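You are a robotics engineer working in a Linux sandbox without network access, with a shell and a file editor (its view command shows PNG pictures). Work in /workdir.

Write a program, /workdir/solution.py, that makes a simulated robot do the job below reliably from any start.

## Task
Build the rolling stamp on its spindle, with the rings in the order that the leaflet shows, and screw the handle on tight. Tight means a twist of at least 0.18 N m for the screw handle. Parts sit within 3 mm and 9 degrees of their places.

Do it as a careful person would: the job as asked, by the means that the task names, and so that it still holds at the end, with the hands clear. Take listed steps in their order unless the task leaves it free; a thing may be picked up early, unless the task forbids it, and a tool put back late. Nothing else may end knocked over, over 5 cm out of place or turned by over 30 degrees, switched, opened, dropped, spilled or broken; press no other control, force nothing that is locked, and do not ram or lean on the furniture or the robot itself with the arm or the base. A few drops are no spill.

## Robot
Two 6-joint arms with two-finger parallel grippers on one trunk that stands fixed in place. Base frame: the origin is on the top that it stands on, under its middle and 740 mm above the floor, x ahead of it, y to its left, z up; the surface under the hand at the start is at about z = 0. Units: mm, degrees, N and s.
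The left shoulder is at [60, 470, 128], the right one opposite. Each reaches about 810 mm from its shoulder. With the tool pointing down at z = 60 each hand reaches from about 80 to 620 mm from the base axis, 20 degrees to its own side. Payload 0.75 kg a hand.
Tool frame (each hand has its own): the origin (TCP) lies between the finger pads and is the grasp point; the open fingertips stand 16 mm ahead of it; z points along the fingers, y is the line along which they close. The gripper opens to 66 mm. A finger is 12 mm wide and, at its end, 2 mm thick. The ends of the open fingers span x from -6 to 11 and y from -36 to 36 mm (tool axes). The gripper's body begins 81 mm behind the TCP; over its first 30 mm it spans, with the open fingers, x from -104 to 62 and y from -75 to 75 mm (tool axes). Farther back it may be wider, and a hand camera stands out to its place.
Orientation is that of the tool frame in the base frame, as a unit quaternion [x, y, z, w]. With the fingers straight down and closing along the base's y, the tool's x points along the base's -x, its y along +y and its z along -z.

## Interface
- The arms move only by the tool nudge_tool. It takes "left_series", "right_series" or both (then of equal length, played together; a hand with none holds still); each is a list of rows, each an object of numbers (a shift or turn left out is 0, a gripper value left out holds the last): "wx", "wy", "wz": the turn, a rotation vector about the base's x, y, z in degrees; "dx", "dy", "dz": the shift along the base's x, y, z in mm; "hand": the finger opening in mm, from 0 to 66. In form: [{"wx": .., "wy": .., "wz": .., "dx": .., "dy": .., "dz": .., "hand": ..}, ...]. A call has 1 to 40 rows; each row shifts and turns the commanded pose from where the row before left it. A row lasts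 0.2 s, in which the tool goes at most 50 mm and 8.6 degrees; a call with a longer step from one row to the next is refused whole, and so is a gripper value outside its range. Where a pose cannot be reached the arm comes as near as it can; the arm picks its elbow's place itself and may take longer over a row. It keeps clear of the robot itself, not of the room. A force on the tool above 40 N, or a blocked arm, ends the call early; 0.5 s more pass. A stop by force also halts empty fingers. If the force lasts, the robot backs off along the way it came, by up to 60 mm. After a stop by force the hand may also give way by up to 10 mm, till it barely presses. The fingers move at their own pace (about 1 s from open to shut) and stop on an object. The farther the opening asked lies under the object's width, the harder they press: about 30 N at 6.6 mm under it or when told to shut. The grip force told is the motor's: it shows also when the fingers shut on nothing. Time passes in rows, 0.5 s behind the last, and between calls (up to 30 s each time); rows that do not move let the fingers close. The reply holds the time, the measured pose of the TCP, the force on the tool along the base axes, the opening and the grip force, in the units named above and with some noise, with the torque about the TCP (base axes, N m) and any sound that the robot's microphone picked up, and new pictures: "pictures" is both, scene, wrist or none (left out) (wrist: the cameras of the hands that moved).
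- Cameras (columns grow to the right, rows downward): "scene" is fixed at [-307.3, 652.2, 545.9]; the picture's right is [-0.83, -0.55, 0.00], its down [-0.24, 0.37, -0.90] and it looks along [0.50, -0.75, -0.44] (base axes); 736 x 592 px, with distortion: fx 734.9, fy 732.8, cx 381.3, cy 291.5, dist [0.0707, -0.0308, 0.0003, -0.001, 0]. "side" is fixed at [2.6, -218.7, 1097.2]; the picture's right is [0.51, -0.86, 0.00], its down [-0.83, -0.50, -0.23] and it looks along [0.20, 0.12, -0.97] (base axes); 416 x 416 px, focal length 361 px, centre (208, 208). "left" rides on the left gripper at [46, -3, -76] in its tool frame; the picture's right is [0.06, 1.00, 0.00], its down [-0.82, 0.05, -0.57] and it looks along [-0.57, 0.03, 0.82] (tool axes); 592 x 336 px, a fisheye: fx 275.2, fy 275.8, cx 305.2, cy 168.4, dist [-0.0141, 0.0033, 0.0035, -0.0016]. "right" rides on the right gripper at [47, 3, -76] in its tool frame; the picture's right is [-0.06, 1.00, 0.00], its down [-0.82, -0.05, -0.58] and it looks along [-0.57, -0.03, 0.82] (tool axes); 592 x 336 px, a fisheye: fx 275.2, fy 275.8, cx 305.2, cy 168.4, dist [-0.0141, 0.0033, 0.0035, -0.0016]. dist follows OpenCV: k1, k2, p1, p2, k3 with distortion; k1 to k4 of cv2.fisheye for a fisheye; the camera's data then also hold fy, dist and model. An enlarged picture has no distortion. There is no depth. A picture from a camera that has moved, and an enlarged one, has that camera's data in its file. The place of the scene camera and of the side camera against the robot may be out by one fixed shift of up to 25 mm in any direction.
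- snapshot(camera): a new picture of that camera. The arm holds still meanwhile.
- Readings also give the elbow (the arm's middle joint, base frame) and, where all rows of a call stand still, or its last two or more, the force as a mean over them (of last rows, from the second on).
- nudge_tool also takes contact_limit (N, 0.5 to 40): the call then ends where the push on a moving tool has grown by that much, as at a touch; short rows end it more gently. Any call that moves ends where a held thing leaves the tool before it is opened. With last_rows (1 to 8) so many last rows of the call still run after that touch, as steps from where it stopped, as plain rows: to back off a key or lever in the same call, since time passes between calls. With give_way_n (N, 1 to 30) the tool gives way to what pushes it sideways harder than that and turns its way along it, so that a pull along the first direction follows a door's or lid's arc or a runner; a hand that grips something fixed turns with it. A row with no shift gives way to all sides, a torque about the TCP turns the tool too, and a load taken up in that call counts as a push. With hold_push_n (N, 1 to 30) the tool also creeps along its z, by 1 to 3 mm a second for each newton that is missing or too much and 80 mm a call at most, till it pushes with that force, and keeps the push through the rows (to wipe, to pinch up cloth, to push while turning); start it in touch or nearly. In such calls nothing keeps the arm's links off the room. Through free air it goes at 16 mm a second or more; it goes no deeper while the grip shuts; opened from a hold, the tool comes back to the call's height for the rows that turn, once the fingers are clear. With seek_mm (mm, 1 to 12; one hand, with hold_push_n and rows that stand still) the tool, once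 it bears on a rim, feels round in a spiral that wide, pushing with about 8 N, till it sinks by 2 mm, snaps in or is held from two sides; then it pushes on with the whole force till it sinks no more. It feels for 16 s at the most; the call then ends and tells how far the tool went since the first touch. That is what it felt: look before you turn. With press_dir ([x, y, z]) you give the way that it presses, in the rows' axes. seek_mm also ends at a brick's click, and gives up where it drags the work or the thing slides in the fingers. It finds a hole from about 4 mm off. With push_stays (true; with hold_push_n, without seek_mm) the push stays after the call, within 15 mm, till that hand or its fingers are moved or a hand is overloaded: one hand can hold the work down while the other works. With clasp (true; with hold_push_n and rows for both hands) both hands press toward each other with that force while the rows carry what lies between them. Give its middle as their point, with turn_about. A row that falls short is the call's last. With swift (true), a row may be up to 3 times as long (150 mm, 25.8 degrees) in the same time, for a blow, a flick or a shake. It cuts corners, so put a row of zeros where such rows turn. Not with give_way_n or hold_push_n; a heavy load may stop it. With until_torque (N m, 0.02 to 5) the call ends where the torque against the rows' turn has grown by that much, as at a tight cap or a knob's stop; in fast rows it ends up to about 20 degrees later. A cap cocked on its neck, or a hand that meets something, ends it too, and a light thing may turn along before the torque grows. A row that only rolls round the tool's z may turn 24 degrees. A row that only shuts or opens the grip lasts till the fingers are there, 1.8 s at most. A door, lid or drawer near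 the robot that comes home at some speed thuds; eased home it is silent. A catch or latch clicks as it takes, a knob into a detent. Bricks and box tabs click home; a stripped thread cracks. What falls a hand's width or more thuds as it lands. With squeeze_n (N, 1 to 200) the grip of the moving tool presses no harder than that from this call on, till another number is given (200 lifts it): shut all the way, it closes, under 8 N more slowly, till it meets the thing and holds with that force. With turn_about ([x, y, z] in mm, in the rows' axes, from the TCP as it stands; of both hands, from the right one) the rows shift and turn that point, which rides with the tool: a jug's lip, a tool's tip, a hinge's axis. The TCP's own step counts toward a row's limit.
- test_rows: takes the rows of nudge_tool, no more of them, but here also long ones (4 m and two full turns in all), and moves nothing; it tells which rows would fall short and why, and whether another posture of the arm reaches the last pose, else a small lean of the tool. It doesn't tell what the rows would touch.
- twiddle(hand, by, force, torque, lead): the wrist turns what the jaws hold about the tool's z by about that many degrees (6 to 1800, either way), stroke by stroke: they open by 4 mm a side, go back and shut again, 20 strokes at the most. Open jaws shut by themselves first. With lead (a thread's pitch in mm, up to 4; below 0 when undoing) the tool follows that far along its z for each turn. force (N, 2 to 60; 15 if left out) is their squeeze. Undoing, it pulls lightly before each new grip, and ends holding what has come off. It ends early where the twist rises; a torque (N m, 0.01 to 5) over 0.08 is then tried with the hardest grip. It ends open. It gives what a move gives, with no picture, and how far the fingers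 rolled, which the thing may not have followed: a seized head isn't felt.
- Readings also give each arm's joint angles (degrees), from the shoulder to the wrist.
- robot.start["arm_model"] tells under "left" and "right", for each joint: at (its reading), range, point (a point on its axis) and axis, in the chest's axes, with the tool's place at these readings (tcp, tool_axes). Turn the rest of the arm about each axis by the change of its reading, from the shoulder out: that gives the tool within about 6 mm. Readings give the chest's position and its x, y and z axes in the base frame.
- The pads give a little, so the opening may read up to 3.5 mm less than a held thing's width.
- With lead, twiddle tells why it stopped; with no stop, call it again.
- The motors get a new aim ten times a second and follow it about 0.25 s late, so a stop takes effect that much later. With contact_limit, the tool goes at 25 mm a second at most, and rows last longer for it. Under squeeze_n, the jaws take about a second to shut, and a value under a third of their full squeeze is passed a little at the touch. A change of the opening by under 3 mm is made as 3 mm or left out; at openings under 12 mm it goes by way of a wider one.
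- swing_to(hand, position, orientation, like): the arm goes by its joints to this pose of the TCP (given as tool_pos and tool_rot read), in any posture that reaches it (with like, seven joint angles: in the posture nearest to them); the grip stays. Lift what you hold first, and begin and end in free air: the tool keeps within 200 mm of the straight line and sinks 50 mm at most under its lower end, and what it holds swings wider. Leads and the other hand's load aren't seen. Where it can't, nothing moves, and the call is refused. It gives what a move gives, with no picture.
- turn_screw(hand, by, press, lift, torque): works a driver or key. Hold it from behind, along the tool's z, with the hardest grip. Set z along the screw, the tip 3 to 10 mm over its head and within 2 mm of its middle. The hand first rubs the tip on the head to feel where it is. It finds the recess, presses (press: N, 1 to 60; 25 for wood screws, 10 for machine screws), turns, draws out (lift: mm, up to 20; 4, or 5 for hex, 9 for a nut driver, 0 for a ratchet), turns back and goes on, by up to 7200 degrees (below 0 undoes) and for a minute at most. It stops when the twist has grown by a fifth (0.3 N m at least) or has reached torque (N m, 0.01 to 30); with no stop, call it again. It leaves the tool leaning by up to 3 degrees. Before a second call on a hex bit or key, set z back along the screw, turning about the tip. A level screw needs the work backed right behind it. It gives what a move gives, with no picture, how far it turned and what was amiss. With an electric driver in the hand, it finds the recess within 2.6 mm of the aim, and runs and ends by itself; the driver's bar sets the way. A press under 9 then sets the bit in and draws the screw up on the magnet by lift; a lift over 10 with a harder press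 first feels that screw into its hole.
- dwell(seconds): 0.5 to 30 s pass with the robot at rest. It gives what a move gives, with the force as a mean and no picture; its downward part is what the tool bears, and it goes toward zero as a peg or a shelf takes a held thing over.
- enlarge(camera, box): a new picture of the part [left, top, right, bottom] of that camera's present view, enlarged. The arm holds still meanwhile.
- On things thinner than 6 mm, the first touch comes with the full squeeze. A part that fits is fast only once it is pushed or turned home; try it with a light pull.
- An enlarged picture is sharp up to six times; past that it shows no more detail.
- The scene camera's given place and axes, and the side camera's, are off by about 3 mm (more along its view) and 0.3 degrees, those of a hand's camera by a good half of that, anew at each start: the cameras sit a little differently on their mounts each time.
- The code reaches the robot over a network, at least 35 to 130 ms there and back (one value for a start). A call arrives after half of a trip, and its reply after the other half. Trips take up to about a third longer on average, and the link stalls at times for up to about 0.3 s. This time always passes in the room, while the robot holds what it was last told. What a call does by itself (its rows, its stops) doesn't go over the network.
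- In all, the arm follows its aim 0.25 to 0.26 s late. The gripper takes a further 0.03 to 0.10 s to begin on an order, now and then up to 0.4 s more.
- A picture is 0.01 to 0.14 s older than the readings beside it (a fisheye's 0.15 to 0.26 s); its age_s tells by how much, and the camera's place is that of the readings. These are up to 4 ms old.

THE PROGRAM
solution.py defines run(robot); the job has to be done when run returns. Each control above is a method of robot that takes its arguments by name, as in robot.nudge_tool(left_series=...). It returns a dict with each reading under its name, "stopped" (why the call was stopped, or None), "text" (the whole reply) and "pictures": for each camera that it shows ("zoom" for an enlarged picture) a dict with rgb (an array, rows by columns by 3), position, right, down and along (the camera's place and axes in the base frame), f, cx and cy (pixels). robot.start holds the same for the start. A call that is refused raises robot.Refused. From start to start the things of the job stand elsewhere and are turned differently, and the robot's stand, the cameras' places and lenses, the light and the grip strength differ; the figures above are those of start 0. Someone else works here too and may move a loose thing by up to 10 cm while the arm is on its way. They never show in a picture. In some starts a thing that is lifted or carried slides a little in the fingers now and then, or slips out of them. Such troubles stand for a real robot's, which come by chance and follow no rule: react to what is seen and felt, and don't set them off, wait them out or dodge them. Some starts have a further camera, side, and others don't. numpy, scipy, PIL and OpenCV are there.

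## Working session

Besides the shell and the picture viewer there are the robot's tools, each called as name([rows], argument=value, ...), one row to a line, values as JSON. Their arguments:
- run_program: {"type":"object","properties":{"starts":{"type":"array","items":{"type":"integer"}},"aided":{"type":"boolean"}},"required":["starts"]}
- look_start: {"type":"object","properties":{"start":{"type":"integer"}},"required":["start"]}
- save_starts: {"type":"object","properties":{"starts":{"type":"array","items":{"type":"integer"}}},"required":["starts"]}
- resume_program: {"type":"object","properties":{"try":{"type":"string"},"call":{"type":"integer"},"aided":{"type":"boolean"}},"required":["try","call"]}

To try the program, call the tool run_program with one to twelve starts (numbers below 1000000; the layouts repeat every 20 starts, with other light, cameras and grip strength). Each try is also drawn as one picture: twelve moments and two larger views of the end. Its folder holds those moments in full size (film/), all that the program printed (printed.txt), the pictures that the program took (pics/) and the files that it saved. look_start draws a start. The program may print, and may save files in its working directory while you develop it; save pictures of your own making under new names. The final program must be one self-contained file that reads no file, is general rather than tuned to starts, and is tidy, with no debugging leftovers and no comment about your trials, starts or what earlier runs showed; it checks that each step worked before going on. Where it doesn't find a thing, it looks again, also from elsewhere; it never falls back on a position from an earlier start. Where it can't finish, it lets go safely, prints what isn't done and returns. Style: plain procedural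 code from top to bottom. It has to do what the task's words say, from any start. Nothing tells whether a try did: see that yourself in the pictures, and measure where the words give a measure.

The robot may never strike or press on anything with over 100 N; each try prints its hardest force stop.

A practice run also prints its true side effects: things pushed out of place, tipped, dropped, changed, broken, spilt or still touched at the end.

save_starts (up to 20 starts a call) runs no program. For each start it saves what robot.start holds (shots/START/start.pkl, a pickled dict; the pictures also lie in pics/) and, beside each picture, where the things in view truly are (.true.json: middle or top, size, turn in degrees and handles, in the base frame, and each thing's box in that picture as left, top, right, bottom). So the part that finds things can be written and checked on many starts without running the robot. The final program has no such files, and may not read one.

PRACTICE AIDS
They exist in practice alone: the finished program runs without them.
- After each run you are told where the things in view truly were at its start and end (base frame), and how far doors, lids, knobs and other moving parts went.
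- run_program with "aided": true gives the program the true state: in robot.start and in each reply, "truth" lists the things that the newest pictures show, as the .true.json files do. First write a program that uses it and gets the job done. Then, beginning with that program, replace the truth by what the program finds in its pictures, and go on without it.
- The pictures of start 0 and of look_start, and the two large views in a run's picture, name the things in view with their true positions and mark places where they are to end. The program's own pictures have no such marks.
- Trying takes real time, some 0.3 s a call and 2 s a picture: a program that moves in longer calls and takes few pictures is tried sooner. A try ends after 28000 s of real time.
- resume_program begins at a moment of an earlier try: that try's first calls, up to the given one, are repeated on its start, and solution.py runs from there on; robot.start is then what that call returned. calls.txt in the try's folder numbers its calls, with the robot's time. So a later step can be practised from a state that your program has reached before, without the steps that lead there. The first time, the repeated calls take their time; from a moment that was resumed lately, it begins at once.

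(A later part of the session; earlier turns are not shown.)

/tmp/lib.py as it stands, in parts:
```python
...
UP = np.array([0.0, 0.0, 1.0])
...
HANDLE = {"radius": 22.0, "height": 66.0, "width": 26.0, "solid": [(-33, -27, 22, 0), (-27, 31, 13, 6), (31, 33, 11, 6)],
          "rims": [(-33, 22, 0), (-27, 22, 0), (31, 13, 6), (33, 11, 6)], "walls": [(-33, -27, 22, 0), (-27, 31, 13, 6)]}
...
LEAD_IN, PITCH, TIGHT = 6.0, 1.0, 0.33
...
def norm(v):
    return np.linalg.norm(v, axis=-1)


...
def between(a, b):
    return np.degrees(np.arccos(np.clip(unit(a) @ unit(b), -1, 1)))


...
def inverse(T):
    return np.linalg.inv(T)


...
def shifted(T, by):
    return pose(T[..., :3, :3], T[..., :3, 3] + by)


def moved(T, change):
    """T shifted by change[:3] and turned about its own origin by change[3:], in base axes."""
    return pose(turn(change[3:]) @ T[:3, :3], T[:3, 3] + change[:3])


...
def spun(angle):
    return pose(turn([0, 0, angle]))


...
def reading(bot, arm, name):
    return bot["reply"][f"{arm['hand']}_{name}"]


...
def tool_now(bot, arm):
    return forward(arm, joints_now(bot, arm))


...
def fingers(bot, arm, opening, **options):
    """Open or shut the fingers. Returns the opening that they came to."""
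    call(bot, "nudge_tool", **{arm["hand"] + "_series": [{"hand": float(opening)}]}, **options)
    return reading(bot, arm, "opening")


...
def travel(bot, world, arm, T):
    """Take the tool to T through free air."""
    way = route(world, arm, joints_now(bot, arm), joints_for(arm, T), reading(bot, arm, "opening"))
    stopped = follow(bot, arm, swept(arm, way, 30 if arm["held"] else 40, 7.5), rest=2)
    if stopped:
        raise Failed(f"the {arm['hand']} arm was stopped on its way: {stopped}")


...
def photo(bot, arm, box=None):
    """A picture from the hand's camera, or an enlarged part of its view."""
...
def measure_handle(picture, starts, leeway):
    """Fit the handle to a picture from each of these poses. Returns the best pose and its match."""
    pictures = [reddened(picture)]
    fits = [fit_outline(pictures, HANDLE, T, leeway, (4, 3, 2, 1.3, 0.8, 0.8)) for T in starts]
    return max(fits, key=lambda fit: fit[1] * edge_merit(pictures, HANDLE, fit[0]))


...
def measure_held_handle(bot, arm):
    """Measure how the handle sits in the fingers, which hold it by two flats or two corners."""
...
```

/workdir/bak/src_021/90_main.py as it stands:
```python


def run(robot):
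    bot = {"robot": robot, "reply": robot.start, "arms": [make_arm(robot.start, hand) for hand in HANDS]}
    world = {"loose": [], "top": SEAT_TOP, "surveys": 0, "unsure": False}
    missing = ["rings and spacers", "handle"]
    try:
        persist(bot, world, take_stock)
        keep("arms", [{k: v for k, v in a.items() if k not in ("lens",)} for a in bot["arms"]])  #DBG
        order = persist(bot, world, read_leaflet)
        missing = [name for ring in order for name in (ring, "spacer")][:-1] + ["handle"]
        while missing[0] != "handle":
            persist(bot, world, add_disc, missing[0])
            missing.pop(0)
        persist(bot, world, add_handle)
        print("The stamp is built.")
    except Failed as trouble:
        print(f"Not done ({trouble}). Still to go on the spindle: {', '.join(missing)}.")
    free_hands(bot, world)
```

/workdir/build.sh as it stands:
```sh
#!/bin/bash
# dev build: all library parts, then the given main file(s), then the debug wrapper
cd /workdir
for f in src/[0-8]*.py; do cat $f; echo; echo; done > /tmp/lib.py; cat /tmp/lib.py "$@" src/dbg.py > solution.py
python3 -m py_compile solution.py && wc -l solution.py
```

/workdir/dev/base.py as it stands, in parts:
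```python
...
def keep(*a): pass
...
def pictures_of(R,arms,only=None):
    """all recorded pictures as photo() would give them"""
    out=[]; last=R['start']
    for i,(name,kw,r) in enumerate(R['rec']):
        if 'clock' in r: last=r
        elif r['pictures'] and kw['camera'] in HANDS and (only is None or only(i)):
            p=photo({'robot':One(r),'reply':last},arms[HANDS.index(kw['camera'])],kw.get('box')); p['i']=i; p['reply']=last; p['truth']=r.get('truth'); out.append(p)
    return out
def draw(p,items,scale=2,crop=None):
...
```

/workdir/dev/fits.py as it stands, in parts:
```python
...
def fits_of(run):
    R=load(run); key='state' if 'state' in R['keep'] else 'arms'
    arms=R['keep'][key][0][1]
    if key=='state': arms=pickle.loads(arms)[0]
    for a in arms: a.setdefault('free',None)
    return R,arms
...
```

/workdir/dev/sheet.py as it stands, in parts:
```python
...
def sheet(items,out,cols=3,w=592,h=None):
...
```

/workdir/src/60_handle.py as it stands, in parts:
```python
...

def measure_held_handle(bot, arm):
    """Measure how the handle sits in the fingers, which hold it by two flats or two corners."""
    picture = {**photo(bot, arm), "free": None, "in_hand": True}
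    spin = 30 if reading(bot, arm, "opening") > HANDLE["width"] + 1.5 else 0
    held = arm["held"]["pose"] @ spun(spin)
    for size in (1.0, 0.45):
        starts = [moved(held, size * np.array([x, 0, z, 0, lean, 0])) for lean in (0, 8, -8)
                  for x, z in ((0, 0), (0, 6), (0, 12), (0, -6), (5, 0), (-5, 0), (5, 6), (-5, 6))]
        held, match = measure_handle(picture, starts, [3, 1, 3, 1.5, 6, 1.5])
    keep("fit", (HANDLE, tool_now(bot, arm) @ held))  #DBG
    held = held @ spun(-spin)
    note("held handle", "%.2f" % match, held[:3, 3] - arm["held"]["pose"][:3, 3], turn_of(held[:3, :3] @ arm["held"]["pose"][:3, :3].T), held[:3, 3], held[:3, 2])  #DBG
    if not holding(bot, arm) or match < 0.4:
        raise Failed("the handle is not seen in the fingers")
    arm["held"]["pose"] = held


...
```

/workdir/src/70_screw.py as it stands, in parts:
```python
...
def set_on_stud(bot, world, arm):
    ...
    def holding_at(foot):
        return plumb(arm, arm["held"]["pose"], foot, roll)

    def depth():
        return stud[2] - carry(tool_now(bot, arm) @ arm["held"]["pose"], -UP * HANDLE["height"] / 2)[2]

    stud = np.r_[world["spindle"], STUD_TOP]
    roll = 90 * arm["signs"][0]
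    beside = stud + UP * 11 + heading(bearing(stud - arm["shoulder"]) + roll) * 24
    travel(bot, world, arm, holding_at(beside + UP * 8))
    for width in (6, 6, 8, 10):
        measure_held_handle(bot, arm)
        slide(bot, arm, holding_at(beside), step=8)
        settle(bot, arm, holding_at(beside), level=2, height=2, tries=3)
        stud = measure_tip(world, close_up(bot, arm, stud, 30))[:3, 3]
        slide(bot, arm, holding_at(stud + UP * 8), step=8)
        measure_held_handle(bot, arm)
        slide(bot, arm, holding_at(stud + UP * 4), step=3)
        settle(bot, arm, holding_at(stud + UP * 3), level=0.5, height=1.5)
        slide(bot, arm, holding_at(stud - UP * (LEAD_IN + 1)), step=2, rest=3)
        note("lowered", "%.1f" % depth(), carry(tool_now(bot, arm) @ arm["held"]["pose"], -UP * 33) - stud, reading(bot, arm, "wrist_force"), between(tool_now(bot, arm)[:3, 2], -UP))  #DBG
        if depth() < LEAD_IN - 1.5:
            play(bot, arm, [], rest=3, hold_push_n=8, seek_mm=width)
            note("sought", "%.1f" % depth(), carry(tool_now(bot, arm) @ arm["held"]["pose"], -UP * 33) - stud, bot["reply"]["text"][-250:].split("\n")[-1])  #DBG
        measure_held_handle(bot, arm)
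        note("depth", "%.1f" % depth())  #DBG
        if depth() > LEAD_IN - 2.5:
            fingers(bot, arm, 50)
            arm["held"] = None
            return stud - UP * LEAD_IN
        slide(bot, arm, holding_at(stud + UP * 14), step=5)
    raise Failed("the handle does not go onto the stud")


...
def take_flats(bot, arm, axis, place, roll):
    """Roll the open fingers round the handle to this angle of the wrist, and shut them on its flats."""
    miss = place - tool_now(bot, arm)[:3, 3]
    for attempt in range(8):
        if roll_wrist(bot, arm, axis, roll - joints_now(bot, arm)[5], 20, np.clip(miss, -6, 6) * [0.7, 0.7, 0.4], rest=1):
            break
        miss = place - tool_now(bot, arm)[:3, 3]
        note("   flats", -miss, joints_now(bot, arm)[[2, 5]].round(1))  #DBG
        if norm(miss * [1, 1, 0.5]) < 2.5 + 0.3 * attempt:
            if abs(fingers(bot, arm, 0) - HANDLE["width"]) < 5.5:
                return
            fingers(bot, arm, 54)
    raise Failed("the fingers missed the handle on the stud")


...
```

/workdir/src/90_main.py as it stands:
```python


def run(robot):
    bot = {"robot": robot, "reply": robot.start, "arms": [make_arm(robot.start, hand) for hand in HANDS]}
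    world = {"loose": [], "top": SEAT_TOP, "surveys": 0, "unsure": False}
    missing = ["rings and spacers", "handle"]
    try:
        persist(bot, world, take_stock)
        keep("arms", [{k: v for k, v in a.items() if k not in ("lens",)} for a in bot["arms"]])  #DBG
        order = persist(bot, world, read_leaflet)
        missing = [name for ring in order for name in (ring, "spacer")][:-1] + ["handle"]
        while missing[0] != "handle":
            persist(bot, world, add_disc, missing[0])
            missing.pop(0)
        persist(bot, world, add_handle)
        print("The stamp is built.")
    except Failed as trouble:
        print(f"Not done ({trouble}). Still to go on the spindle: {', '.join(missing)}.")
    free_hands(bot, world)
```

```bash
cd /workdir && for r in 210 201 204; do echo == $r; awk '/handle spot/{g=1} /handle plan/{f=1} f' runs/021_start$r/log.txt | grep -v -E "settled|flats|tighten" | cut -c1-175 | head -28; done
```

```text
== 210
 344  534.7 handle plan 26.754236624379708 right [ 74.19   9.69 139.81 -70.71  54.92 141.84] [334.32  88.6   42.  ] [0. 0. 1.] [ 54.35  40.51  73.96  48.91  41.88 103.5 ]
 347  542.2 handle close 0.99 [ 2.3  -0.01 -0.12] [ 0.05  0.34 -0.07]
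 352  548.6 shut handle 24.8 [0.5  0.88 0.71]
 355  556.2 held handle 0.83 [ 0.13  1.35 -1.14] [ 1.8  -0.21 -0.86] [-4.49  1.35  6.55] [ 0.71  0.01 -0.71]
 366  575.9 handle 0.93 1.88 [332.4   86.76  42.3 ] 92.0 0.2
 370  586.6 handle close 0.84 [-0.02  2.32  0.  ] [ 0.07 -0.15  0.22]
 376  593.6 shut handle 25.1 [ 0.3 -0.3  0.7]
 379  602.2 held handle 0.73 [-1.17  0.68 25.37] [ 0.01  7.45 -0.76] [-1.    0.68 17.59] [-0.12 -0.   -0.99]
 383  606.4 tip 0.58 [ 0.11 -0.47  0.04] [-0.08  0.03 -0.11]
 385  607.8 held handle 0.89 [-0.21 -0.12  0.24] [0.22 0.77 0.01] [-1.21  0.55 17.83] [-0.14  0.   -0.99]
 390  615.2 lowered 6.4 [ 0.09  0.61 -6.36] [7.2, -16.2, 10.2] 8.250461797756124
 391  615.2 held handle 0.84 [ 0.62 -0.07  0.34] [0.03 0.18 0.04] [-0.6   0.49 18.18] [-0.14  0.   -0.99]
 391  615.2 depth 6.8
 399  635.3 stroke 298 False -0.00 25.4 [-1.49  1.07 34.59] [2.7, -6.5, 0.9]
 404  654.9 stroke 300 False 0.07 24.8 [ 0.92  1.25 35.34] [2.9, -6.0, 0.9]
 411  673.1 stroke 300 False 0.07 24.8 [ 0.41  0.36 33.58] [-3.9, 10.5, -9.6]
 416  690.4 stroke 300 False 0.07 24.8 [ 0.12  0.06 32.31] [0.1, 0.7, -0.2]
 421  706.6 stroke 300 False 0.08 24.8 [ 0.32 -0.14 33.05] [1.1, -2.5, 1.5]
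 426  723.4 stroke 300 False 0.10 24.8 [-0.08 -0.34 30.88] [0.7, -2.6, -0.5]
 431  740.7 stroke 300 False 0.07 24.8 [ 0.32  0.16 33.21] [3.8, -7.8, 4.1]
 436  757.7 stroke 300 False 0.06 24.8 [ 0.62  0.06 31.32] [-0.8, 1.8, -0.8]
 440  769.6 STOP stopped in row 14 (left hand): the torque grew by the amount asked; the commanded pose is now the measured one
 440  769.6 stroke 92 True -0.06 24.8 [-0.28  0.16 31.63] [-4.1, 10.3, -2.7]
 456  788.0 on spindle 0.91 [ 0.75 -0.2   0.11] 0.12804240797741712
== 201
 349  524.9 handle plan 61.12326618997112 right [ 28.72   3.12 131.53  -1.04  66.58  -3.28] [ 369.74 -302.43   27.  ] [ 0.5  -0.86 -0.09] [ 45.32  15.93 115.03 -32.58  61.97 -
 352  533.0 handle close 0.93 [ 0.77  1.5  -0.5 ] [-0.18 -0.07 -0.2 ]
 358  540.0 shut handle 24.6 [-0.17  0.29 -0.99]
 361  545.3 held handle 0.63 [-1.21 -0.08  2.16] [-0.13 -7.97 -0.06] [ 2.79 -0.08 10.02] [0.73 0.   0.68]
 372  560.7 handle 0.86 2.44 [ 372.19 -299.37   28.58] -56.0 95.4
 372  560.7 handle plan 8.853167452919536 right [   3.14   31.74  105.11   46.83   84.8  -143.76] [ 289.74 -282.43   42.  ] [0. 0. 1.] [ 39.31  23.37 101.24  -0.07  93.46  -0.
 375  569.2 handle close 0.85 [ 0.34 -1.29 -0.32] [-0.16 -0.44 -0.07]
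 378  573.8 shut handle 24.8 [-0.2  -0.39 -0.7 ]
 381  580.3 held handle 0.91 [-2.34  0.84 -0.87] [ 1.31 -0.28 -2.01] [-7.79  0.84  7.87] [ 0.61 -0.   -0.79]
 391  592.0 handle 0.97 1.81 [ 289.25 -283.22   43.6 ] 162.0 0.2
 394  597.2 handle close 0.86 [ 0.68  0.23 -1.01] [-0.06 -0.38  0.2 ]
 398  602.7 shut handle 25.4 [ 0.6  -1.09 -0.28]
 401  609.0 held handle 0.80 [ 0.68  0.43 -0.57] [ 0.03 -0.28  0.16] [-0.15  0.43 -7.05] [ 0.01  0.   -1.  ]
 405  612.8 tip 0.86 [-0.14 -0.65  0.22] [-0.05 -0.26 -0.13]
 407  614.3 held handle 0.85 [0.04 0.05 0.13] [ 0.01  0.11 -0.1 ] [-0.12  0.48 -6.92] [ 0.01  0.   -1.  ]
 419  627.0 lowered -0.4 [1.61 2.48 0.44] [3.6, 6.4, 10.3] 1.3119861315274064
 420  644.0 sought 2.5 [ 2.48  8.09 -2.49] chest axes: [[1.0, 0.0, 0.0001], [0.0, 1.0, 0.0], [-0.0001, 0.0, 1.0]]
 421  644.0 held handle 0.81 [ 5.04 -0.35 -2.01] [ -0.98 -12.55  -0.08] [ 4.93  0.13 -8.93] [ 0.22 -0.01 -0.97]
 421  644.0 depth -0.3
 423  646.9 held handle 0.83 [-0.17 -0.51 -0.33] [-0.12 -0.72  1.06] [ 4.76 -0.37 -9.26] [ 0.24 -0.01 -0.97]
 427  651.2 tip 0.59 [0.02 0.16 0.01] [ 0.01 -0.07 -0.08]
 429  652.7 held handle 0.80 [-0.26  0.34 -0.09] [-0.12  0.13  0.09] [ 4.5  -0.03 -9.35] [ 0.23 -0.01 -0.97]
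 434  659.8 lowered 5.3 [ 1.    0.19 -5.34] [2.7, 14.6, 6.9] 13.530478717618964
 435  659.8 held handle 0.74 [-0.22  0.02  0.45] [ 0.18 -0.39  0.  ] [ 4.28 -0.01 -8.9 ] [ 0.24 -0.01 -0.97]
 435  659.8 depth 5.8
 440  678.6 stroke 295 False 0.06 24.8 [ 0.53  0.23 32.94] [0.6, 2.9, 4.3]
 445  696.6 stroke 300 False 0.04 24.8 [-0.55  0.03 32.5 ] [-1.3, -4.4, -0.4]
 450  712.1 stroke 301 False 0.00 25.1 [-1.22  0.11 30.06] [-4.4, -10.8, -2.9]
== 204
 346  523.6 handle plan 42.14011271047882 right [ 45.76  30.35  95.71 -32.89  80.68 -42.85] [ 329.49 -279.93   42.  ] [0. 0. 1.] [ 55.71  29.68 100.92 -35.04  94.09 147.97]
 349  529.5 handle close 0.98 [ 0.41  0.33 -0.16] [-0.54 -0.14 -0.01]
 354  535.8 shut handle 24.9 [-0.8  -0.44 -0.49]
 357  543.7 held handle 0.89 [2.99 0.31 0.23] [ 0.37 -0.82  0.48] [8.06 0.31 4.87] [-0.82 -0.   -0.57]
 365  559.2 handle 0.94 1.75 [ 327.57 -280.18   42.62] -82.0 0.3
 368  565.7 handle close 0.90 [ 0.62  0.31 -0.26] [ 0.14 -0.16  0.07]
 378  576.5 shut handle 25.3 [-0.29 -0.27 -0.98]
 381  583.4 held handle 0.88 [-0.09 -0.16 -1.39] [ 0.52 -0.25  0.37] [-0.17 -0.16 -7.99] [ 0.    0.01 -1.  ]
 385  587.6 tip 0.70 [ 0.05 -0.56  0.05] [0.31 0.03 0.22]
 387  589.2 held handle 0.88 [0.2  0.55 0.24] [-0.05  0.04 -0.2 ] [ 0.04  0.39 -7.76] [ 0.    0.01 -1.  ]
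 398  600.4 lowered -0.6 [0.08 1.77 0.58] [4.9, 14.0, 14.6] 0.6156253804249934
 399  617.1 sought -0.2 [3.8  6.9  0.23] chest axes: [[1.0, 0.0, 0.0002], [0.0, 1.0, 0.0], [-0.0002, 0.0, 1.0]]
 400  617.1 held handle 0.88 [ 0.26 -0.71 -0.63] [-2.1  -0.48 -0.25] [ 0.3  -0.33 -8.39] [ 0.01 -0.03 -1.  ]
 400  617.1 depth -0.8
 402  619.9 held handle 0.86 [ 0.15 -0.17 -0.15] [ 0.16 -0.68  0.18] [ 0.44 -0.5  -8.54] [ 0.02 -0.02 -1.  ]
 407  625.2 tip 0.64 [ 0.9  -1.25  0.03] [ 0.24 -0.    0.17]
 409  626.8 held handle 0.89 [-0.21 -0.23  0.4 ] [0.06 0.01 0.49] [ 0.23 -0.73 -8.14] [ 0.02 -0.02 -1.  ]
 412  632.5 lowered 6.1 [-0.13 -0.32 -6.14] [5.8, 15.3, 7.7] 1.7153417174498875
 413  632.5 held handle 0.89 [ 0.06  0.16 -0.4 ] [ 0.25 -0.35 -0.14] [ 0.29 -0.57 -8.55] [ 0.03 -0.02 -1.  ]
 413  632.5 depth 5.7
 418  646.9 stroke 299 False 0.02 24.9 [ 0.36 -0.07 32.29] [1.7, 4.1, 5.5]
 423  666.8 stroke 301 False 0.02 24.9 [ 0.57  0.93 33.02] [3.0, 8.8, 10.0]
 428  684.4 stroke 300 False 0.06 24.9 [ 0.38  0.13 33.39] [-4.5, -11.1, -0.4]
 433  700.5 stroke 300 False 0.05 24.9 [ 0.28  1.14 31.74] [-4.8, -14.5, -4.5]
 439  718.2 stroke 300 False 0.06 25.3 [-1.23  1.25 28.52] [1.8, 7.7, 2.2]
 444  733.7 stroke 300 False 0.10 25.3 [-1.25  0.16 29.56] [0.1, -0.2, 0.2]
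 449  749.3 stroke 300 False 0.07 24.9 [-1.74 -0.25 32.59] [-1.0, -4.1, 0.0]
 453  759.6 STOP stopped in row 11 (right hand): the torque grew by the amount asked; the commanded pose is now the measured one
```

```bash
cd /workdir && for r in 207 218; do echo == $r; awk '/lowered/{f=1} f' runs/021_start$r/log.txt | grep -v -E "settled" | cut -c1-120 | head -42; done
```

```text
== 207
 433  672.3 lowered 6.5 [ 1.26  0.27 -6.46] [-11.2, 17.3, -7.2] 0.5420790419316004
 434  672.3 held handle 0.78 [ 0.11  0.29 -0.26] [0.69 0.17 0.06] [ 0.75  0.55 -8.77] [-0.    0.02 -1.  ]
 434  672.3 depth 6.2
 437  679.6    flats [  0.47  -2.13 -12.87] [  34.9 -149.5]
 438  680.7    flats [-0.93 -0.06 -9.2 ] [  34.6 -149.5]
 439  681.7    flats [-1.47  0.13 -1.12] [  33.1 -149.8]
 442  695.6 stroke 300 False 0.06 25.1 [-2.9   3.12 37.16] [-1.9, 3.6, -3.2]
 444  700.9    flats [-1.34  0.8   5.59] [  33.3 -149.9]
 445  702.0    flats [-0.85 -0.21  5.4 ] [  33.2 -149.9]
 446  703.0    flats [ 0.26 -0.96  1.42] [  33.8 -150.1]
 449  717.5 stroke 300 False 0.08 25.1 [ 0.18  1.45 31.14] [1.0, -2.1, 3.8]
 451  723.0    flats [ 1.22  0.07 -6.15] [  35.6 -150.1]
 452  724.0    flats [ 1.13  0.28 -5.95] [  35.7 -150.5]
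 453  725.1    flats [ 0.59  1.2  -1.13] [  34.6 -150.8]
 456  742.4 stroke 300 False 0.05 25.1 [-1.33  1.86 33.08] [5.6, -8.7, 4.4]
 458  747.7    flats [ 0.21 -1.11  0.58] [  33.7 -149.8]
 461  764.5 stroke 300 False 0.06 25.1 [-2.21  1.57 33.29] [-10.6, 17.1, -14.4]
 463  769.8    flats [-0.48 -2.07 -2.64] [  34.2 -150.9]
 466  780.9 stroke 300 False 0.02 25.5 [-1.19  0.82 31.61] [7.7, -12.0, 6.5]
 468  786.2    flats [-0.6   0.23  7.2 ] [  33.  -150.2]
 469  787.2    flats [ 0.52 -1.48  0.28] [  34.2 -150.4]
 472  803.1 stroke 300 False 0.14 25.1 [-0.64  1.07 31.56] [-7.5, 12.6, -9.9]
 474  808.5    flats [ 0.42 -0.84 -5.95] [  36.5 -149.9]
 475  809.5    flats [-0.8   0.5  -1.37] [  35.6 -150.5]
 478  821.1 stroke 300 False 0.02 25.1 [-0.8   2.31 30.77] [-8.9, 12.3, -13.0]
 480  826.3    flats [0.36 0.41 1.98] [  35.5 -149.9]
 482  832.7 STOP stopped in row 10 (left hand): the torque grew by the amount asked; the commanded pose is now the measu
 482  832.7 stroke 68 True -0.05 25.1 [-2.13  2.46 33.4 ] [0.2, -0.8, 0.7]
 485  836.4    flats [ 0.97 -0.05  1.7 ] [ 33.9 -22.4]
 487  838.9    tighten 0.07 25.1 -20.3
 488  840.1    tighten 0.19 25.1 -18.3
 489  841.4    tighten 0.30 25.1 -15.8
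 490  842.6    tighten 0.26 25.1 -13.6
 491  843.9    tighten 0.30 25.1 -11.3
 492  845.1    tighten 0.38 25.1 -8.9
 497  850.7 on spindle 0.79 [ 0.64 -0.24  0.11] 0.0997218657545697
== 218
 442  657.7 lowered 5.5 [ 0.67  1.58 -5.45] [6.8, -11.3, 13.3] 1.9301449758110651
 443  657.7 held handle 0.78 [0.42 0.79 0.81] [ 1.75 -0.48 -0.42] [ 1.12  1.07 -8.73] [ 0.    0.02 -1.  ]
 443  657.7 depth 6.3
 446  664.6    flats [ -0.34  -1.85 -11.62] [  31.4 -149.5]
 447  665.7    flats [ -1.04  -0.54 -10.89] [  31.2 -149.6]
 448  666.7    flats [-1.29  0.19 -5.54] [  30.1 -149.6]
 450  676.5 stroke 299 False -0.02 25.2 [-2.73  3.2  37.58] [-9.0, 13.9, -10.1]
 452  681.7    flats [ 0.67  1.42 -1.24] [  30.3 -149.6]
 455  692.4 stroke 300 False 0.02 25.2 [-1.31  3.06 30.28] [-5.8, 9.2, -2.7]
 457  697.6    flats [0.55 1.95 6.73] [  29.4 -151. ]
 458  698.7    flats [ 1.29 -0.39 -0.17] [  30.8 -150.7]
 461  713.4 stroke 300 False 0.01 25.2 [-2.15  1.57 33.47] [-13.2, 20.7, -10.4]
 463  718.6    flats [ 0.51 -1.24 -9.74] [  32.  -149.8]
 464  719.6    flats [ 0.63 -1.14 -9.51] [  32.3 -150.6]
 465  720.6    flats [-0.13  0.18 -5.24] [  30.9 -150.6]
 468  731.7 stroke 300 False 0.03 25.6 [-2.37  2.94 28.79] [4.5, -7.9, 0.6]
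 470  736.7    flats [-1.05  1.33  6.66] [  30.  -150.4]
 471  737.8    flats [-0.44  0.53  6.3 ] [  30.1 -150.4]
 472  738.8    flats [ 0.29 -0.5   0.26] [  31.2 -150.3]
 475  750.2 stroke 300 False 0.05 25.2 [-1.74  2.27 34.29] [-9.2, 16.0, -12.7]
 477  755.2    flats [ 0.22  0.2  -0.23] [  31.6 -149.8]
 479  767.4 stroke 300 False 0.02 25.2 [-2.65  2.24 32.14] [-13.1, 20.3, -9.9]
 481  772.7    flats [-0.23 -0.21  1.11] [  32.7 -149.8]
 484  786.1 stroke 300 False 0.05 25.6 [-1.66  1.64 31.2 ] [-9.5, 13.7, -11.8]
 486  791.1    flats [ 0.34 -0.3   2.2 ] [  31.9 -149.8]
 489  801.9 stroke 300 False 0.05 25.2 [-1.7   1.44 31.43] [-5.6, 7.5, -6.7]
 491  807.1    flats [ 0.95  0.05 -9.78] [  34.4 -150.3]
 492  808.1    flats [ 0.21  1.08 -3.02] [  33.2 -151. ]
 494  814.0 STOP stopped in row 12 (left hand): the torque grew by the amount asked; the commanded pose is now the measu
 494  814.0 stroke 76 True -0.03 25.6 [-1.03  2.64 29.94] [2.4, -3.5, 1.0]
 497  817.6    flats [ 0.24 -1.16 -8.1 ] [ 34.6 -14.8]
 498  818.7    flats [ 0.13 -0.95 -7.83] [ 34.4 -14.8]
 499  819.7    flats [-0.58  0.26 -5.33] [ 33.9 -14.6]
 501  822.1    tighten 0.01 25.6 -12.2
 502  823.4    tighten 0.22 25.6 -10.6
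 503  824.6    tighten 0.33 25.6 -8.4
 504  825.8    tighten 0.43 25.6 -6.3
 509  831.1 on spindle 0.89 [ 1.02  0.01 -0.03] 0.16987119173675116
```

```bash
cd /workdir && python3 - <<'E'
p='src/70_screw.py'; s=open(p).read()
s=s.replace('''    travel(bot, world, arm, holding_at(beside + UP * 8))
    for width in (6, 6, 8, 10):
''','''    travel(bot, world, arm, holding_at(beside + UP * 34))
    for width in (0, 0, 0, 4, 0, 6):
''')
s=s.replace('''        if depth() < LEAD_IN - 1.5:
''','''        if width and depth() < LEAD_IN - 1.5:
''')
s=s.replace('fingers(bot, arm, 50)','fingers(bot, arm, 58)').replace('fingers(bot, arm, 54)','fingers(bot, arm, 58)')
open(p,'w').write(s)
p='src/60_handle.py'; s=open(p).read()
s=s.replace('''    for size in (1.0, 0.45):
        starts = [moved(held, size * np.array([x, 0, z, 0, lean, 0])) for lean in (0, 8, -8)
                  for x, z in ((0, 0), (0, 6), (0, 12), (0, -6), (5, 0), (-5, 0), (5, 6), (-5, 6))]
        held, match = measure_handle(picture, starts, [3, 1, 3, 1.5, 6, 1.5])
''','''    down = -tool_now(bot, arm)[2, :3]
    held, _ = measure_handle(picture, [shifted(held, down * slid) for slid in range(0, 36, 5)], [3, 1, 3, 1.5, 6, 1.5])
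    for size in (1.0, 0.45):
        starts = [moved(held, size * np.array([x, 0, z, 0, lean, 0])) for lean in (0, 8, -8)
                  for x, z in ((0, 0), (0, 6), (0, 12), (0, -6), (5, 0), (-5, 0), (5, 6), (-5, 6))]
        held, match = measure_handle(picture, starts, [3, 1, 3, 1.5, 6, 1.5])
''')
open(p,'w').write(s)
E
cat dev/base.py; cat dev/fits.py; ls dev; ls runs/021_start210/pics | tail -12
```

```text
import glob,pickle,json,os,sys
for _f in sorted(glob.glob('/workdir/src/[0-8]*.py')): exec(compile(open(_f).read(),_f,'exec'))
np.set_printoptions(precision=2,suppress=True,linewidth=220)
def note(*a): print(*a)
def keep(*a): pass
def truth_of(k):
    out={}
    for f in glob.glob(f'/workdir/shots/{k%20}/pics/*.true.json'):
        for t in json.load(open(f))['things']: out[(t['name'],tuple(t['centre']))]=t
    return list(out.values())
def start_of(k): return pickle.load(open(f'/workdir/shots/{k%20}/start.pkl','rb'))
def load(run):
    R=pickle.load(open(run+'/rec.pkl','rb')); fs=[f for f in sorted(glob.glob(run+'/pics/*.png'),key=lambda f:int(os.path.basename(f).split('_')[0])) if not os.path.basename(f).startswith('000_')]
    it=iter(fs)
    for name,kw,r in R['rec']:
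        for c in r['pictures']: r['pictures'][c]['file']=next(it)
    return R
class One:
    def __init__(s,r): s.r=r
    def snapshot(s,**k):
        return {'pictures':{c:{**p,'rgb':cv2.imread(p['file'])[...,::-1]} for c,p in s.r['pictures'].items()}}
    enlarge=snapshot
def pictures_of(R,arms,only=None):
    """all recorded pictures as photo() would give them"""
    out=[]; last=R['start']
    for i,(name,kw,r) in enumerate(R['rec']):
        if 'clock' in r: last=r
        elif r['pictures'] and kw['camera'] in HANDS and (only is None or only(i)):
            p=photo({'robot':One(r),'reply':last},arms[HANDS.index(kw['camera'])],kw.get('box')); p['i']=i; p['reply']=last; p['truth']=r.get('truth'); out.append(p)
    return out
def draw(p,items,scale=2,crop=None):
    im=cv2.resize(p['rgb'].astype(np.uint8)[...,::-1],None,fx=scale,fy=scale,interpolation=cv2.INTER_CUBIC); C=camera(p); allp=[]
    for shape,T,txt in items:
        P,D=outline(shape,carry(inverse(T),C[:3,3]))
        if not len(P): continue
        uv=(pixels(p,carry(T,P))+0.5)*scale-0.5; allp.append(uv)
        for u in uv:
            if abs(u).max()<5000: cv2.circle(im,(int(u[0]*16),int(u[1]*16)),14,(255,255,0),-1,cv2.LINE_AA,4)
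        if txt: cv2.putText(im,txt,(int(uv[:,0].min()),int(uv[:,1].max())+12),0,0.45,(255,0,255),1,cv2.LINE_AA)
    if crop and allp:
        a=np.concatenate(allp); lo=np.maximum(a.min(0)-crop,0).astype(int); hi=(a.max(0)+crop).astype(int); c=im[lo[1]:hi[1],lo[0]:hi[0]]
        if c.size: im=c
    return im
sys.path.insert(0,'/workdir/dev')
from sheet import sheet
exec(open('/workdir/dev/base.py').read())
def fits_of(run):
    R=load(run); key='state' if 'state' in R['keep'] else 'arms'
    arms=R['keep'][key][0][1]
    if key=='state': arms=pickle.loads(arms)[0]
    for a in arms: a.setdefault('free',None)
    return R,arms
if __name__=='__main__':
    R,arms=fits_of(sys.argv[1]); sel=eval(sys.argv[2]); items=[]
    P=pictures_of(R,arms,lambda i:i+1 in sel)
    for p in P:
        F=[(s,T,'') for i,(s,T) in R['keep']['fit'] if i==p['i']+1]
        p['rgb']=255*(p['rgb']/255)**0.7
        items.append((str(p['i']+1),draw(p,F,1.3)))
    sheet(items,'v/a.jpg',*map(int,sys.argv[3:6]))
D.pkl
an1.py
an2.pkl
an2.py
an3.py
an4.py
an5.py
base.py
calls.py
chk1.py
chk2.py
e1.py
e2.py
e3.py
fits.py
lib0.py
lib1.py
obs.pkl
r1.py
r2.py
r3.py
r4.py
rhead.py
s1.py
s2.py
s3.py
s4.py
s5.py
sh.py
sheet.py
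stat.py
t1.py
t10.py
t11.py
t12.py
t13.py
t14.py
t15.py
t16.py
t17.py
t18.py
t19.py
t2.py
t20.py
t21.py
t22.py
t23.py
t3.py
t4.py
t5.py
t6.py
t7.py
t8.py
t9.py
views.py
411_zoom.json
411_zoom.png
421_left.json
421_left.png
425_zoom.json
425_zoom.png
427_left.json
427_left.png
433_left.json
433_left.png
502_zoom.json
502_zoom.png
```

```bash
cd /workdir && python3 dev/fits.py runs/021_start210 "[370,379,383,385,391,456]" 3 520 320
```

```text
(no output)
```

View /workdir/v/a.jpg

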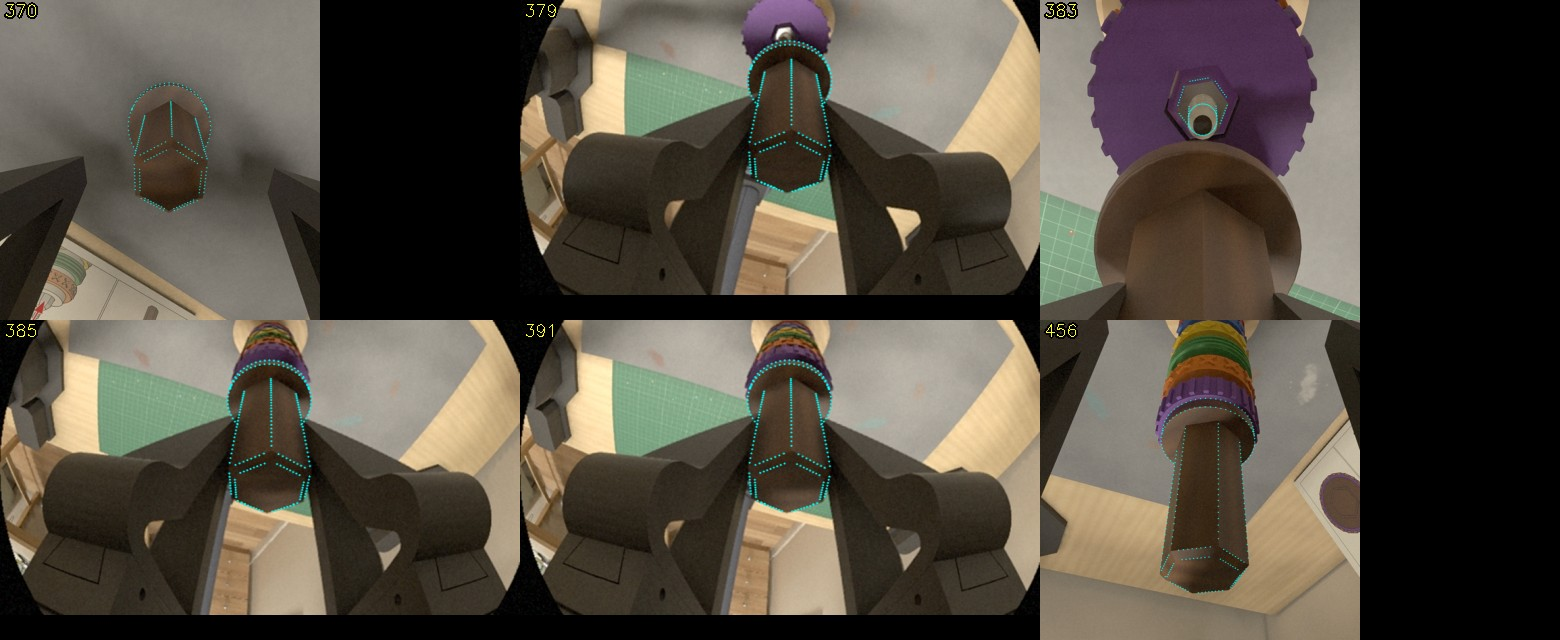

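```bash
cd /workdir && cat > dev/t24.py <<'E'
import re
exec(open('/workdir/dev/fits.py').read().split("if __name__")[0])
def nums(s): return [float(x) for x in re.findall(r'-?\d+\.?\d*(?:e-?\d+)?',s)]
import time
for run in sorted(glob.glob('runs/021_*')):
    R,arms=fits_of(run)
    L=[(int(l[:4]),nums(l[12:])) for l in open(run+'/log.txt') if l[12:].startswith('held handle')]
    P={p['i']+1:p for p in pictures_of(R,arms,lambda i:i+1 in [a for a,_ in L])}
    out=[]
    for i,n in L:
        p=P[i]; arm=p['arm']; bot={'reply':p['reply']}
        T=[T for j,(s,T) in R['keep']['fit'] if j==i][0]; held=inverse(tool_now(bot,arm))@T
        prior=moved(held,-np.array(n[1:7]))
        for extra in (0,-20):
            arm['held']={'shape':HANDLE,'pose':shifted(prior,-tool_now(bot,arm)[2,:3]*extra)}
            if extra and n[3]>10: continue
            photo_=photo; photo=lambda *a:p; note=lambda *a:None
            measure_held_handle(bot,arm); photo=photo_
            h=arm['held']['pose']; out.append('%.1f/%.1f'%(norm(h[:3,3]-held[:3,3]),between(h[:3,2],held[:3,2])))
    print(run[-3:],' '.join(out))
E
time python3 dev/t24.py
```

```text
200 0.1/0.3 0.1/0.3 0.1/0.0 0.1/0.0 1.0/1.2 1.0/1.2 0.0/0.0 0.0/0.0
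201 6.5/11.6 12.3/23.9 0.1/0.2 0.1/0.2 0.0/0.0 0.0/0.0 0.0/0.0 0.0/0.0 0.0/0.0 0.0/0.0 0.0/0.0 0.0/0.0 0.0/0.0 0.0/0.0 0.0/0.0 0.0/0.0
202 0.0/0.0 0.0/0.0 0.0/0.0 0.0/0.0 0.1/0.1 0.1/0.1 0.0/0.0 0.0/0.0
204 0.0/0.1 0.0/0.1 0.0/0.0 0.0/0.0 0.0/0.0 0.0/0.0 0.0/0.0 0.0/0.0 0.0/0.0 0.0/0.0 0.0/0.0 0.0/0.0 0.0/0.0 0.0/0.0
205 0.0/0.0 0.0/0.0 0.0/0.0 0.0/0.0 0.1/0.1 0.1/0.1 0.0/0.0 0.0/0.0 0.0/0.0 0.0/0.0
206 0.0/0.0 0.0/0.0 0.0/0.0 0.0/0.0 0.0/0.0 0.0/0.0 0.0/0.0 0.0/0.0
207 0.1/0.0 0.0/0.0 0.0/0.0 0.0/0.0 0.1/0.0 0.1/0.0 0.0/0.0 0.0/0.0
208 0.0/0.0 0.0/0.0 0.0/0.0 0.0/0.0 0.0/0.0 0.0/0.0 0.0/0.0 0.0/0.0
210 0.0/0.0 0.0/0.0 0.2/0.1 0.1/0.0 0.1/0.0 0.1/0.0 0.1/0.0
218 0.1/0.2 0.1/0.2 0.0/0.0 0.0/0.0 0.0/0.0 0.0/0.0 0.1/0.0 0.1/0.0
real	3m25.684s
user	3m21.182s
sys	0m0.262s
```

```bash
cd /workdir && python3 dev/fits.py runs/021_start201 "[361,381,421]" 2 780 440
```

```text
(no output)
```

View /workdir/v/a.jpg

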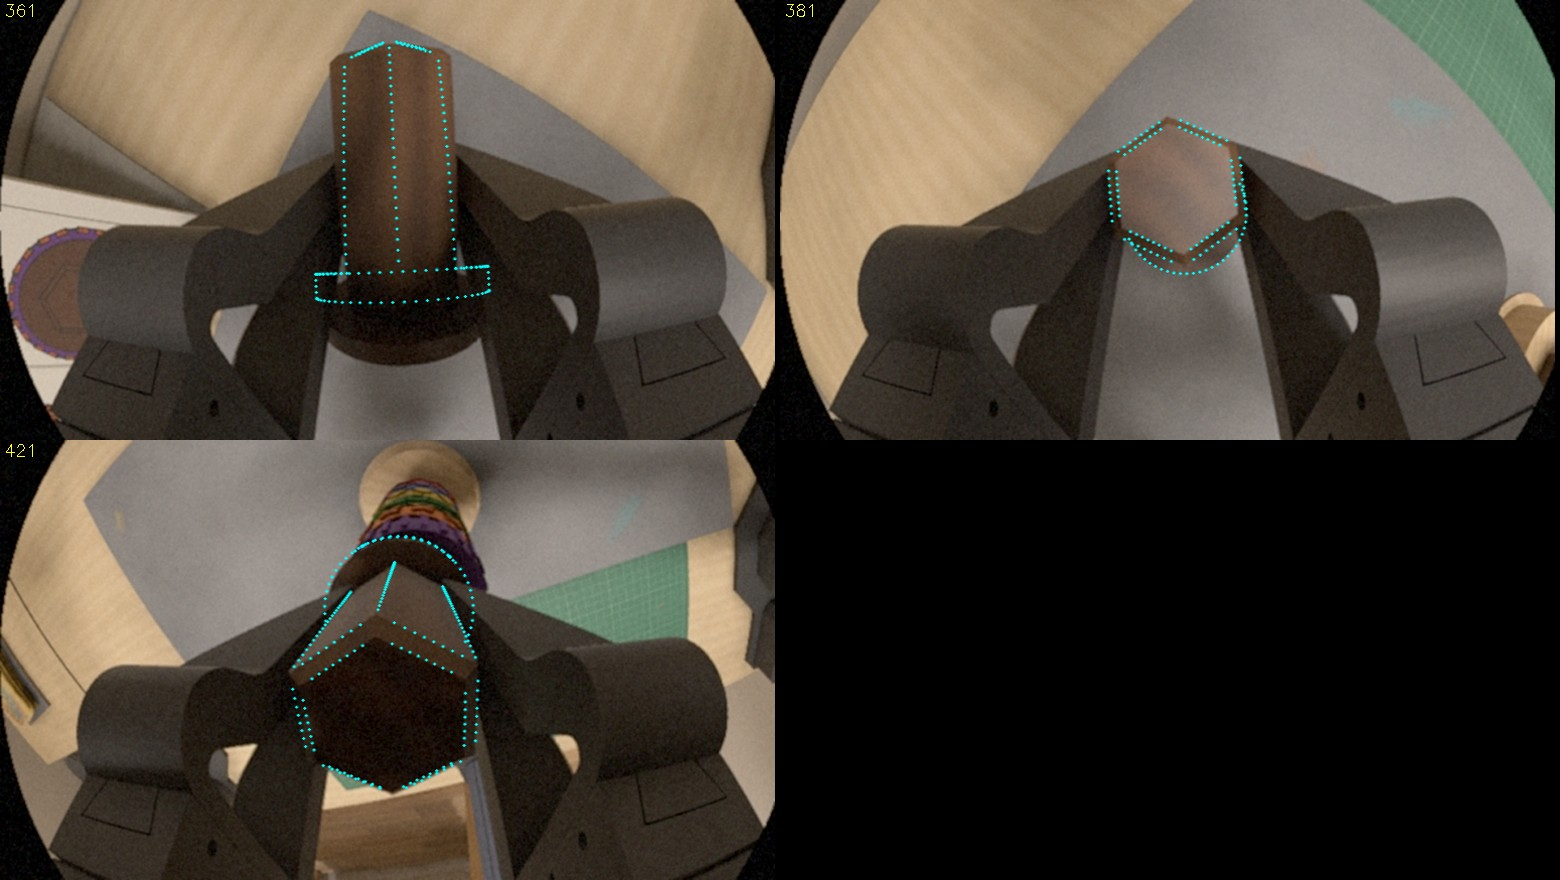

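```bash
cd /workdir && python3 - <<'E'
p='src/60_handle.py'; s=open(p).read()
s=s.replace('''    down = -tool_now(bot, arm)[2, :3]
    held, _ = measure_handle(picture, [shifted(held, down * slid) for slid in range(0, 36, 5)], [3, 1, 3, 1.5, 6, 1.5])
    for size in (1.0, 0.45):
        starts = [moved(held, size * np.array([x, 0, z, 0, lean, 0])) for lean in (0, 8, -8)
                  for x, z in ((0, 0), (0, 6), (0, 12), (0, -6), (5, 0), (-5, 0), (5, 6), (-5, 6))]
        held, match = measure_handle(picture, starts, [3, 1, 3, 1.5, 6, 1.5])
''','''    down = -tool_now(bot, arm)[2, :3]
    starts = [moved(held, np.r_[down * slid, 0, swung, 0]) for slid in range(0, 35, 7) for swung in range(-36, 37, 12)]
    for size in (1.0, 0.45, 0.0):
        held, match = measure_handle(picture, starts, [3, 1, 3, 1.5, 6, 1.5])
        starts = [moved(held, size * np.array([x, 0, z, 0, lean, 0])) for lean in (0, 8, -8)
                  for x, z in ((0, 0), (0, 5), (0, -5), (5, 0), (-5, 0))]
''')
open(p,'w').write(s)
p='dev/t24.py'; s=open(p).read()
s=s.replace("h=arm['held']['pose'];","h=arm['held']['pose']\n            if run[-3:]=='201' and i==361: items.append((str(extra),draw({**p,'rgb':255*(p['rgb']/255)**0.7},[(HANDLE,tool_now(bot,arm)@h,'')],1.3))); sheet(items,'v/a.jpg',2,780,440); print(h[:3,3]-prior[:3,3],between(h[:3,2],prior[:3,2]))\n            ").replace("             out.append","            out.append").replace("import time","items=[]").replace("'runs/021_*'","sys.argv[1]")
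open(p,'w').write(s)
E
(python3 dev/t24.py "runs/021_start20[0-4]" & python3 dev/t24.py "runs/021_start20[5-9]" & python3 dev/t24.py "runs/021_start21*" & python3 dev/t24.py "runs/020_*"; wait)
```

```text
210 0.0/0.0 0.0/0.0 0.3/0.1 0.1/0.0 0.1/0.0 0.1/0.0 0.0/0.0
218 0.1/0.1 0.1/0.1 0.0/0.0 0.0/0.0 0.0/0.0 0.0/0.0 0.0/0.0 0.0/0.0
103 0.0/0.0 0.0/0.0 0.1/0.2 0.1/0.2 0.0/0.0 0.0/0.0 0.1/0.0 0.1/0.0
106 0.2/0.5 0.2/0.5 0.0/0.0 0.0/0.0 0.0/0.0 0.0/0.0 0.0/0.0 0.0/0.0
109 0.5/2.5 0.6/2.7 0.0/0.0 0.0/0.0 0.0/0.0 0.1/0.0 0.0/0.0 0.1/0.0
113 0.0/0.0 0.0/0.1 0.0/0.0 0.0/0.0 0.0/0.0 0.0/0.0 0.0/0.1 0.0/0.0 2.6/5.0 2.6/5.0
205 0.0/0.0 0.0/0.0 0.0/0.1 0.0/0.1 0.0/0.0 0.0/0.0 0.1/0.0 0.0/0.0 0.1/0.0 0.0/0.0
206 0.0/0.0 0.0/0.1 0.1/0.1 0.1/0.1 0.0/0.0 0.0/0.0 0.0/0.0 0.0/0.0
207 0.0/0.0 0.0/0.0 0.0/0.0 0.0/0.0 0.1/0.0 0.0/0.0 0.0/0.0 0.0/0.0
208 0.0/0.0 0.0/0.0 0.0/0.0 0.0/0.0 0.1/0.1 0.0/0.0 0.0/0.0 0.0/0.0
200 0.1/0.3 0.1/0.4 0.0/0.0 0.0/0.0 0.9/1.1 0.0/0.0 0.0/0.0 0.1/0.1
[-0.41  0.24 -9.17] 14.92191149587905
[ -1.63   0.22 -10.23] 16.418035650428315
201 11.4/22.9 12.4/24.4 0.1/0.2 0.1/0.1 0.0/0.0 0.1/0.0 0.0/0.0 0.0/0.1 8.6/3.4 0.0/0.0 0.0/0.0 0.0/0.0 0.0/0.0 0.1/0.0 0.0/0.0 0.0/0.0
202 0.0/0.0 0.1/0.0 0.0/0.0 0.0/0.1 0.1/0.1 0.1/0.1 0.0/0.0 0.0/0.0
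204 0.0/0.1 0.0/0.1 0.0/0.0 0.0/0.0 0.0/0.0 0.0/0.0 0.0/0.0 0.0/0.0 0.0/0.0 0.0/0.0 0.0/0.0 0.0/0.0 0.0/0.0 0.0/0.0
```

View /workdir/v/a.jpg

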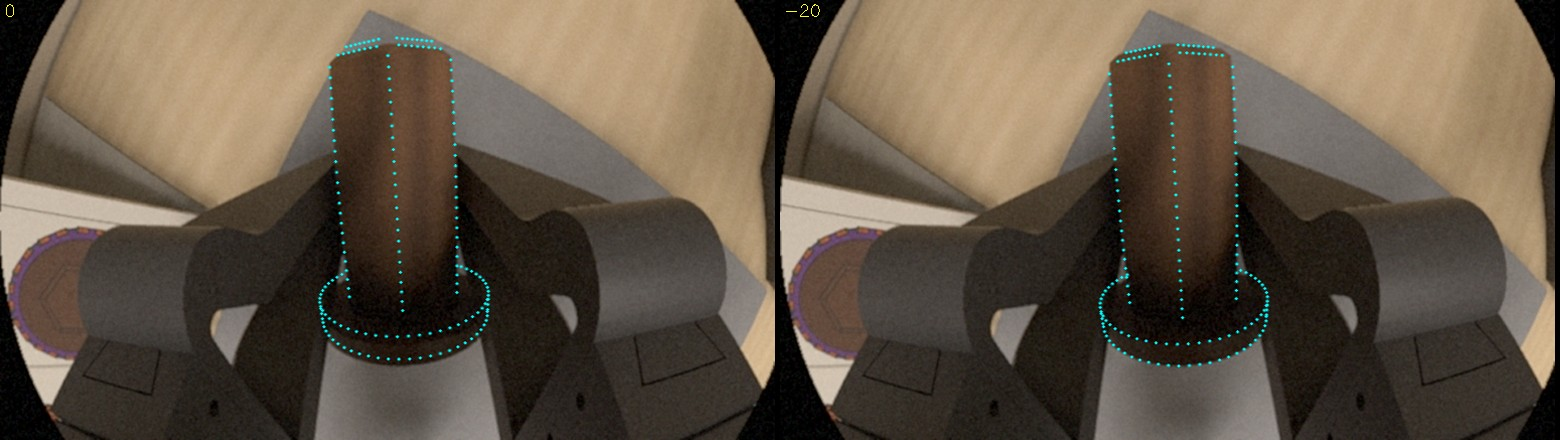

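```bash
cd /workdir && python3 - <<'E'
p='src/60_handle.py'; s=open(p).read()
a=s.index('def measure_held_handle'); b=s.index('    keep("fit", (HANDLE, tool_now(bot, arm) @ held))')
s=s[:a]+'''def measure_held_handle(bot, arm):
    """Measure how the handle sits in the fingers, which hold it by two flats or two corners."""
    picture = {**photo(bot, arm), "free": None, "in_hand": True}
    spin = 30 if reading(bot, arm, "opening") > HANDLE["width"] + 1.5 else 0
    held = arm["held"]["pose"] @ spun(spin)
    down = -tool_now(bot, arm)[2, :3]
    slipped = [moved(held, np.r_[down * slid, 0, swung, 0]) for slid in range(0, 35, 7) for swung in range(-36, 37, 12)]
    for size, others in ((1.0, slipped), (1.0, []), (0.45, [])):
        starts = [moved(held, size * np.array([x, 0, z, 0, lean, 0])) for lean in (0, 8, -8)
                  for x, z in ((0, 0), (0, 5), (0, -5), (5, 0), (-5, 0))]
        held, match = measure_handle(picture, starts + others, [3, 1, 3, 1.5, 6, 1.5])
'''+s[b:]
open(p,'w').write(s)
E
(python3 dev/t24.py "runs/021_start201" & python3 dev/t24.py "runs/020_start113" & python3 dev/t24.py "runs/021_start210"; wait); ./build.sh src/90_main.py
```

```text
210 0.0/0.0 0.0/0.0 0.3/0.1 0.1/0.0 0.1/0.0 0.1/0.0 0.0/0.0
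113 0.1/0.1 0.0/0.1 0.0/0.0 0.0/0.0 0.0/0.0 0.0/0.0 0.0/0.0 0.0/0.0 2.6/5.0 2.6/5.0
[-0.41  0.24 -9.17] 14.92191149587905
[ -1.63   0.22 -10.23] 16.418035650428315
201 11.4/22.9 12.4/24.4 0.1/0.2 0.1/0.1 0.0/0.0 0.1/0.0 0.0/0.0 0.0/0.1 0.0/0.0 0.0/0.0 0.0/0.0 0.0/0.0 0.0/0.0 0.1/0.0 0.0/0.0 0.0/0.0
1865 solution.py
```

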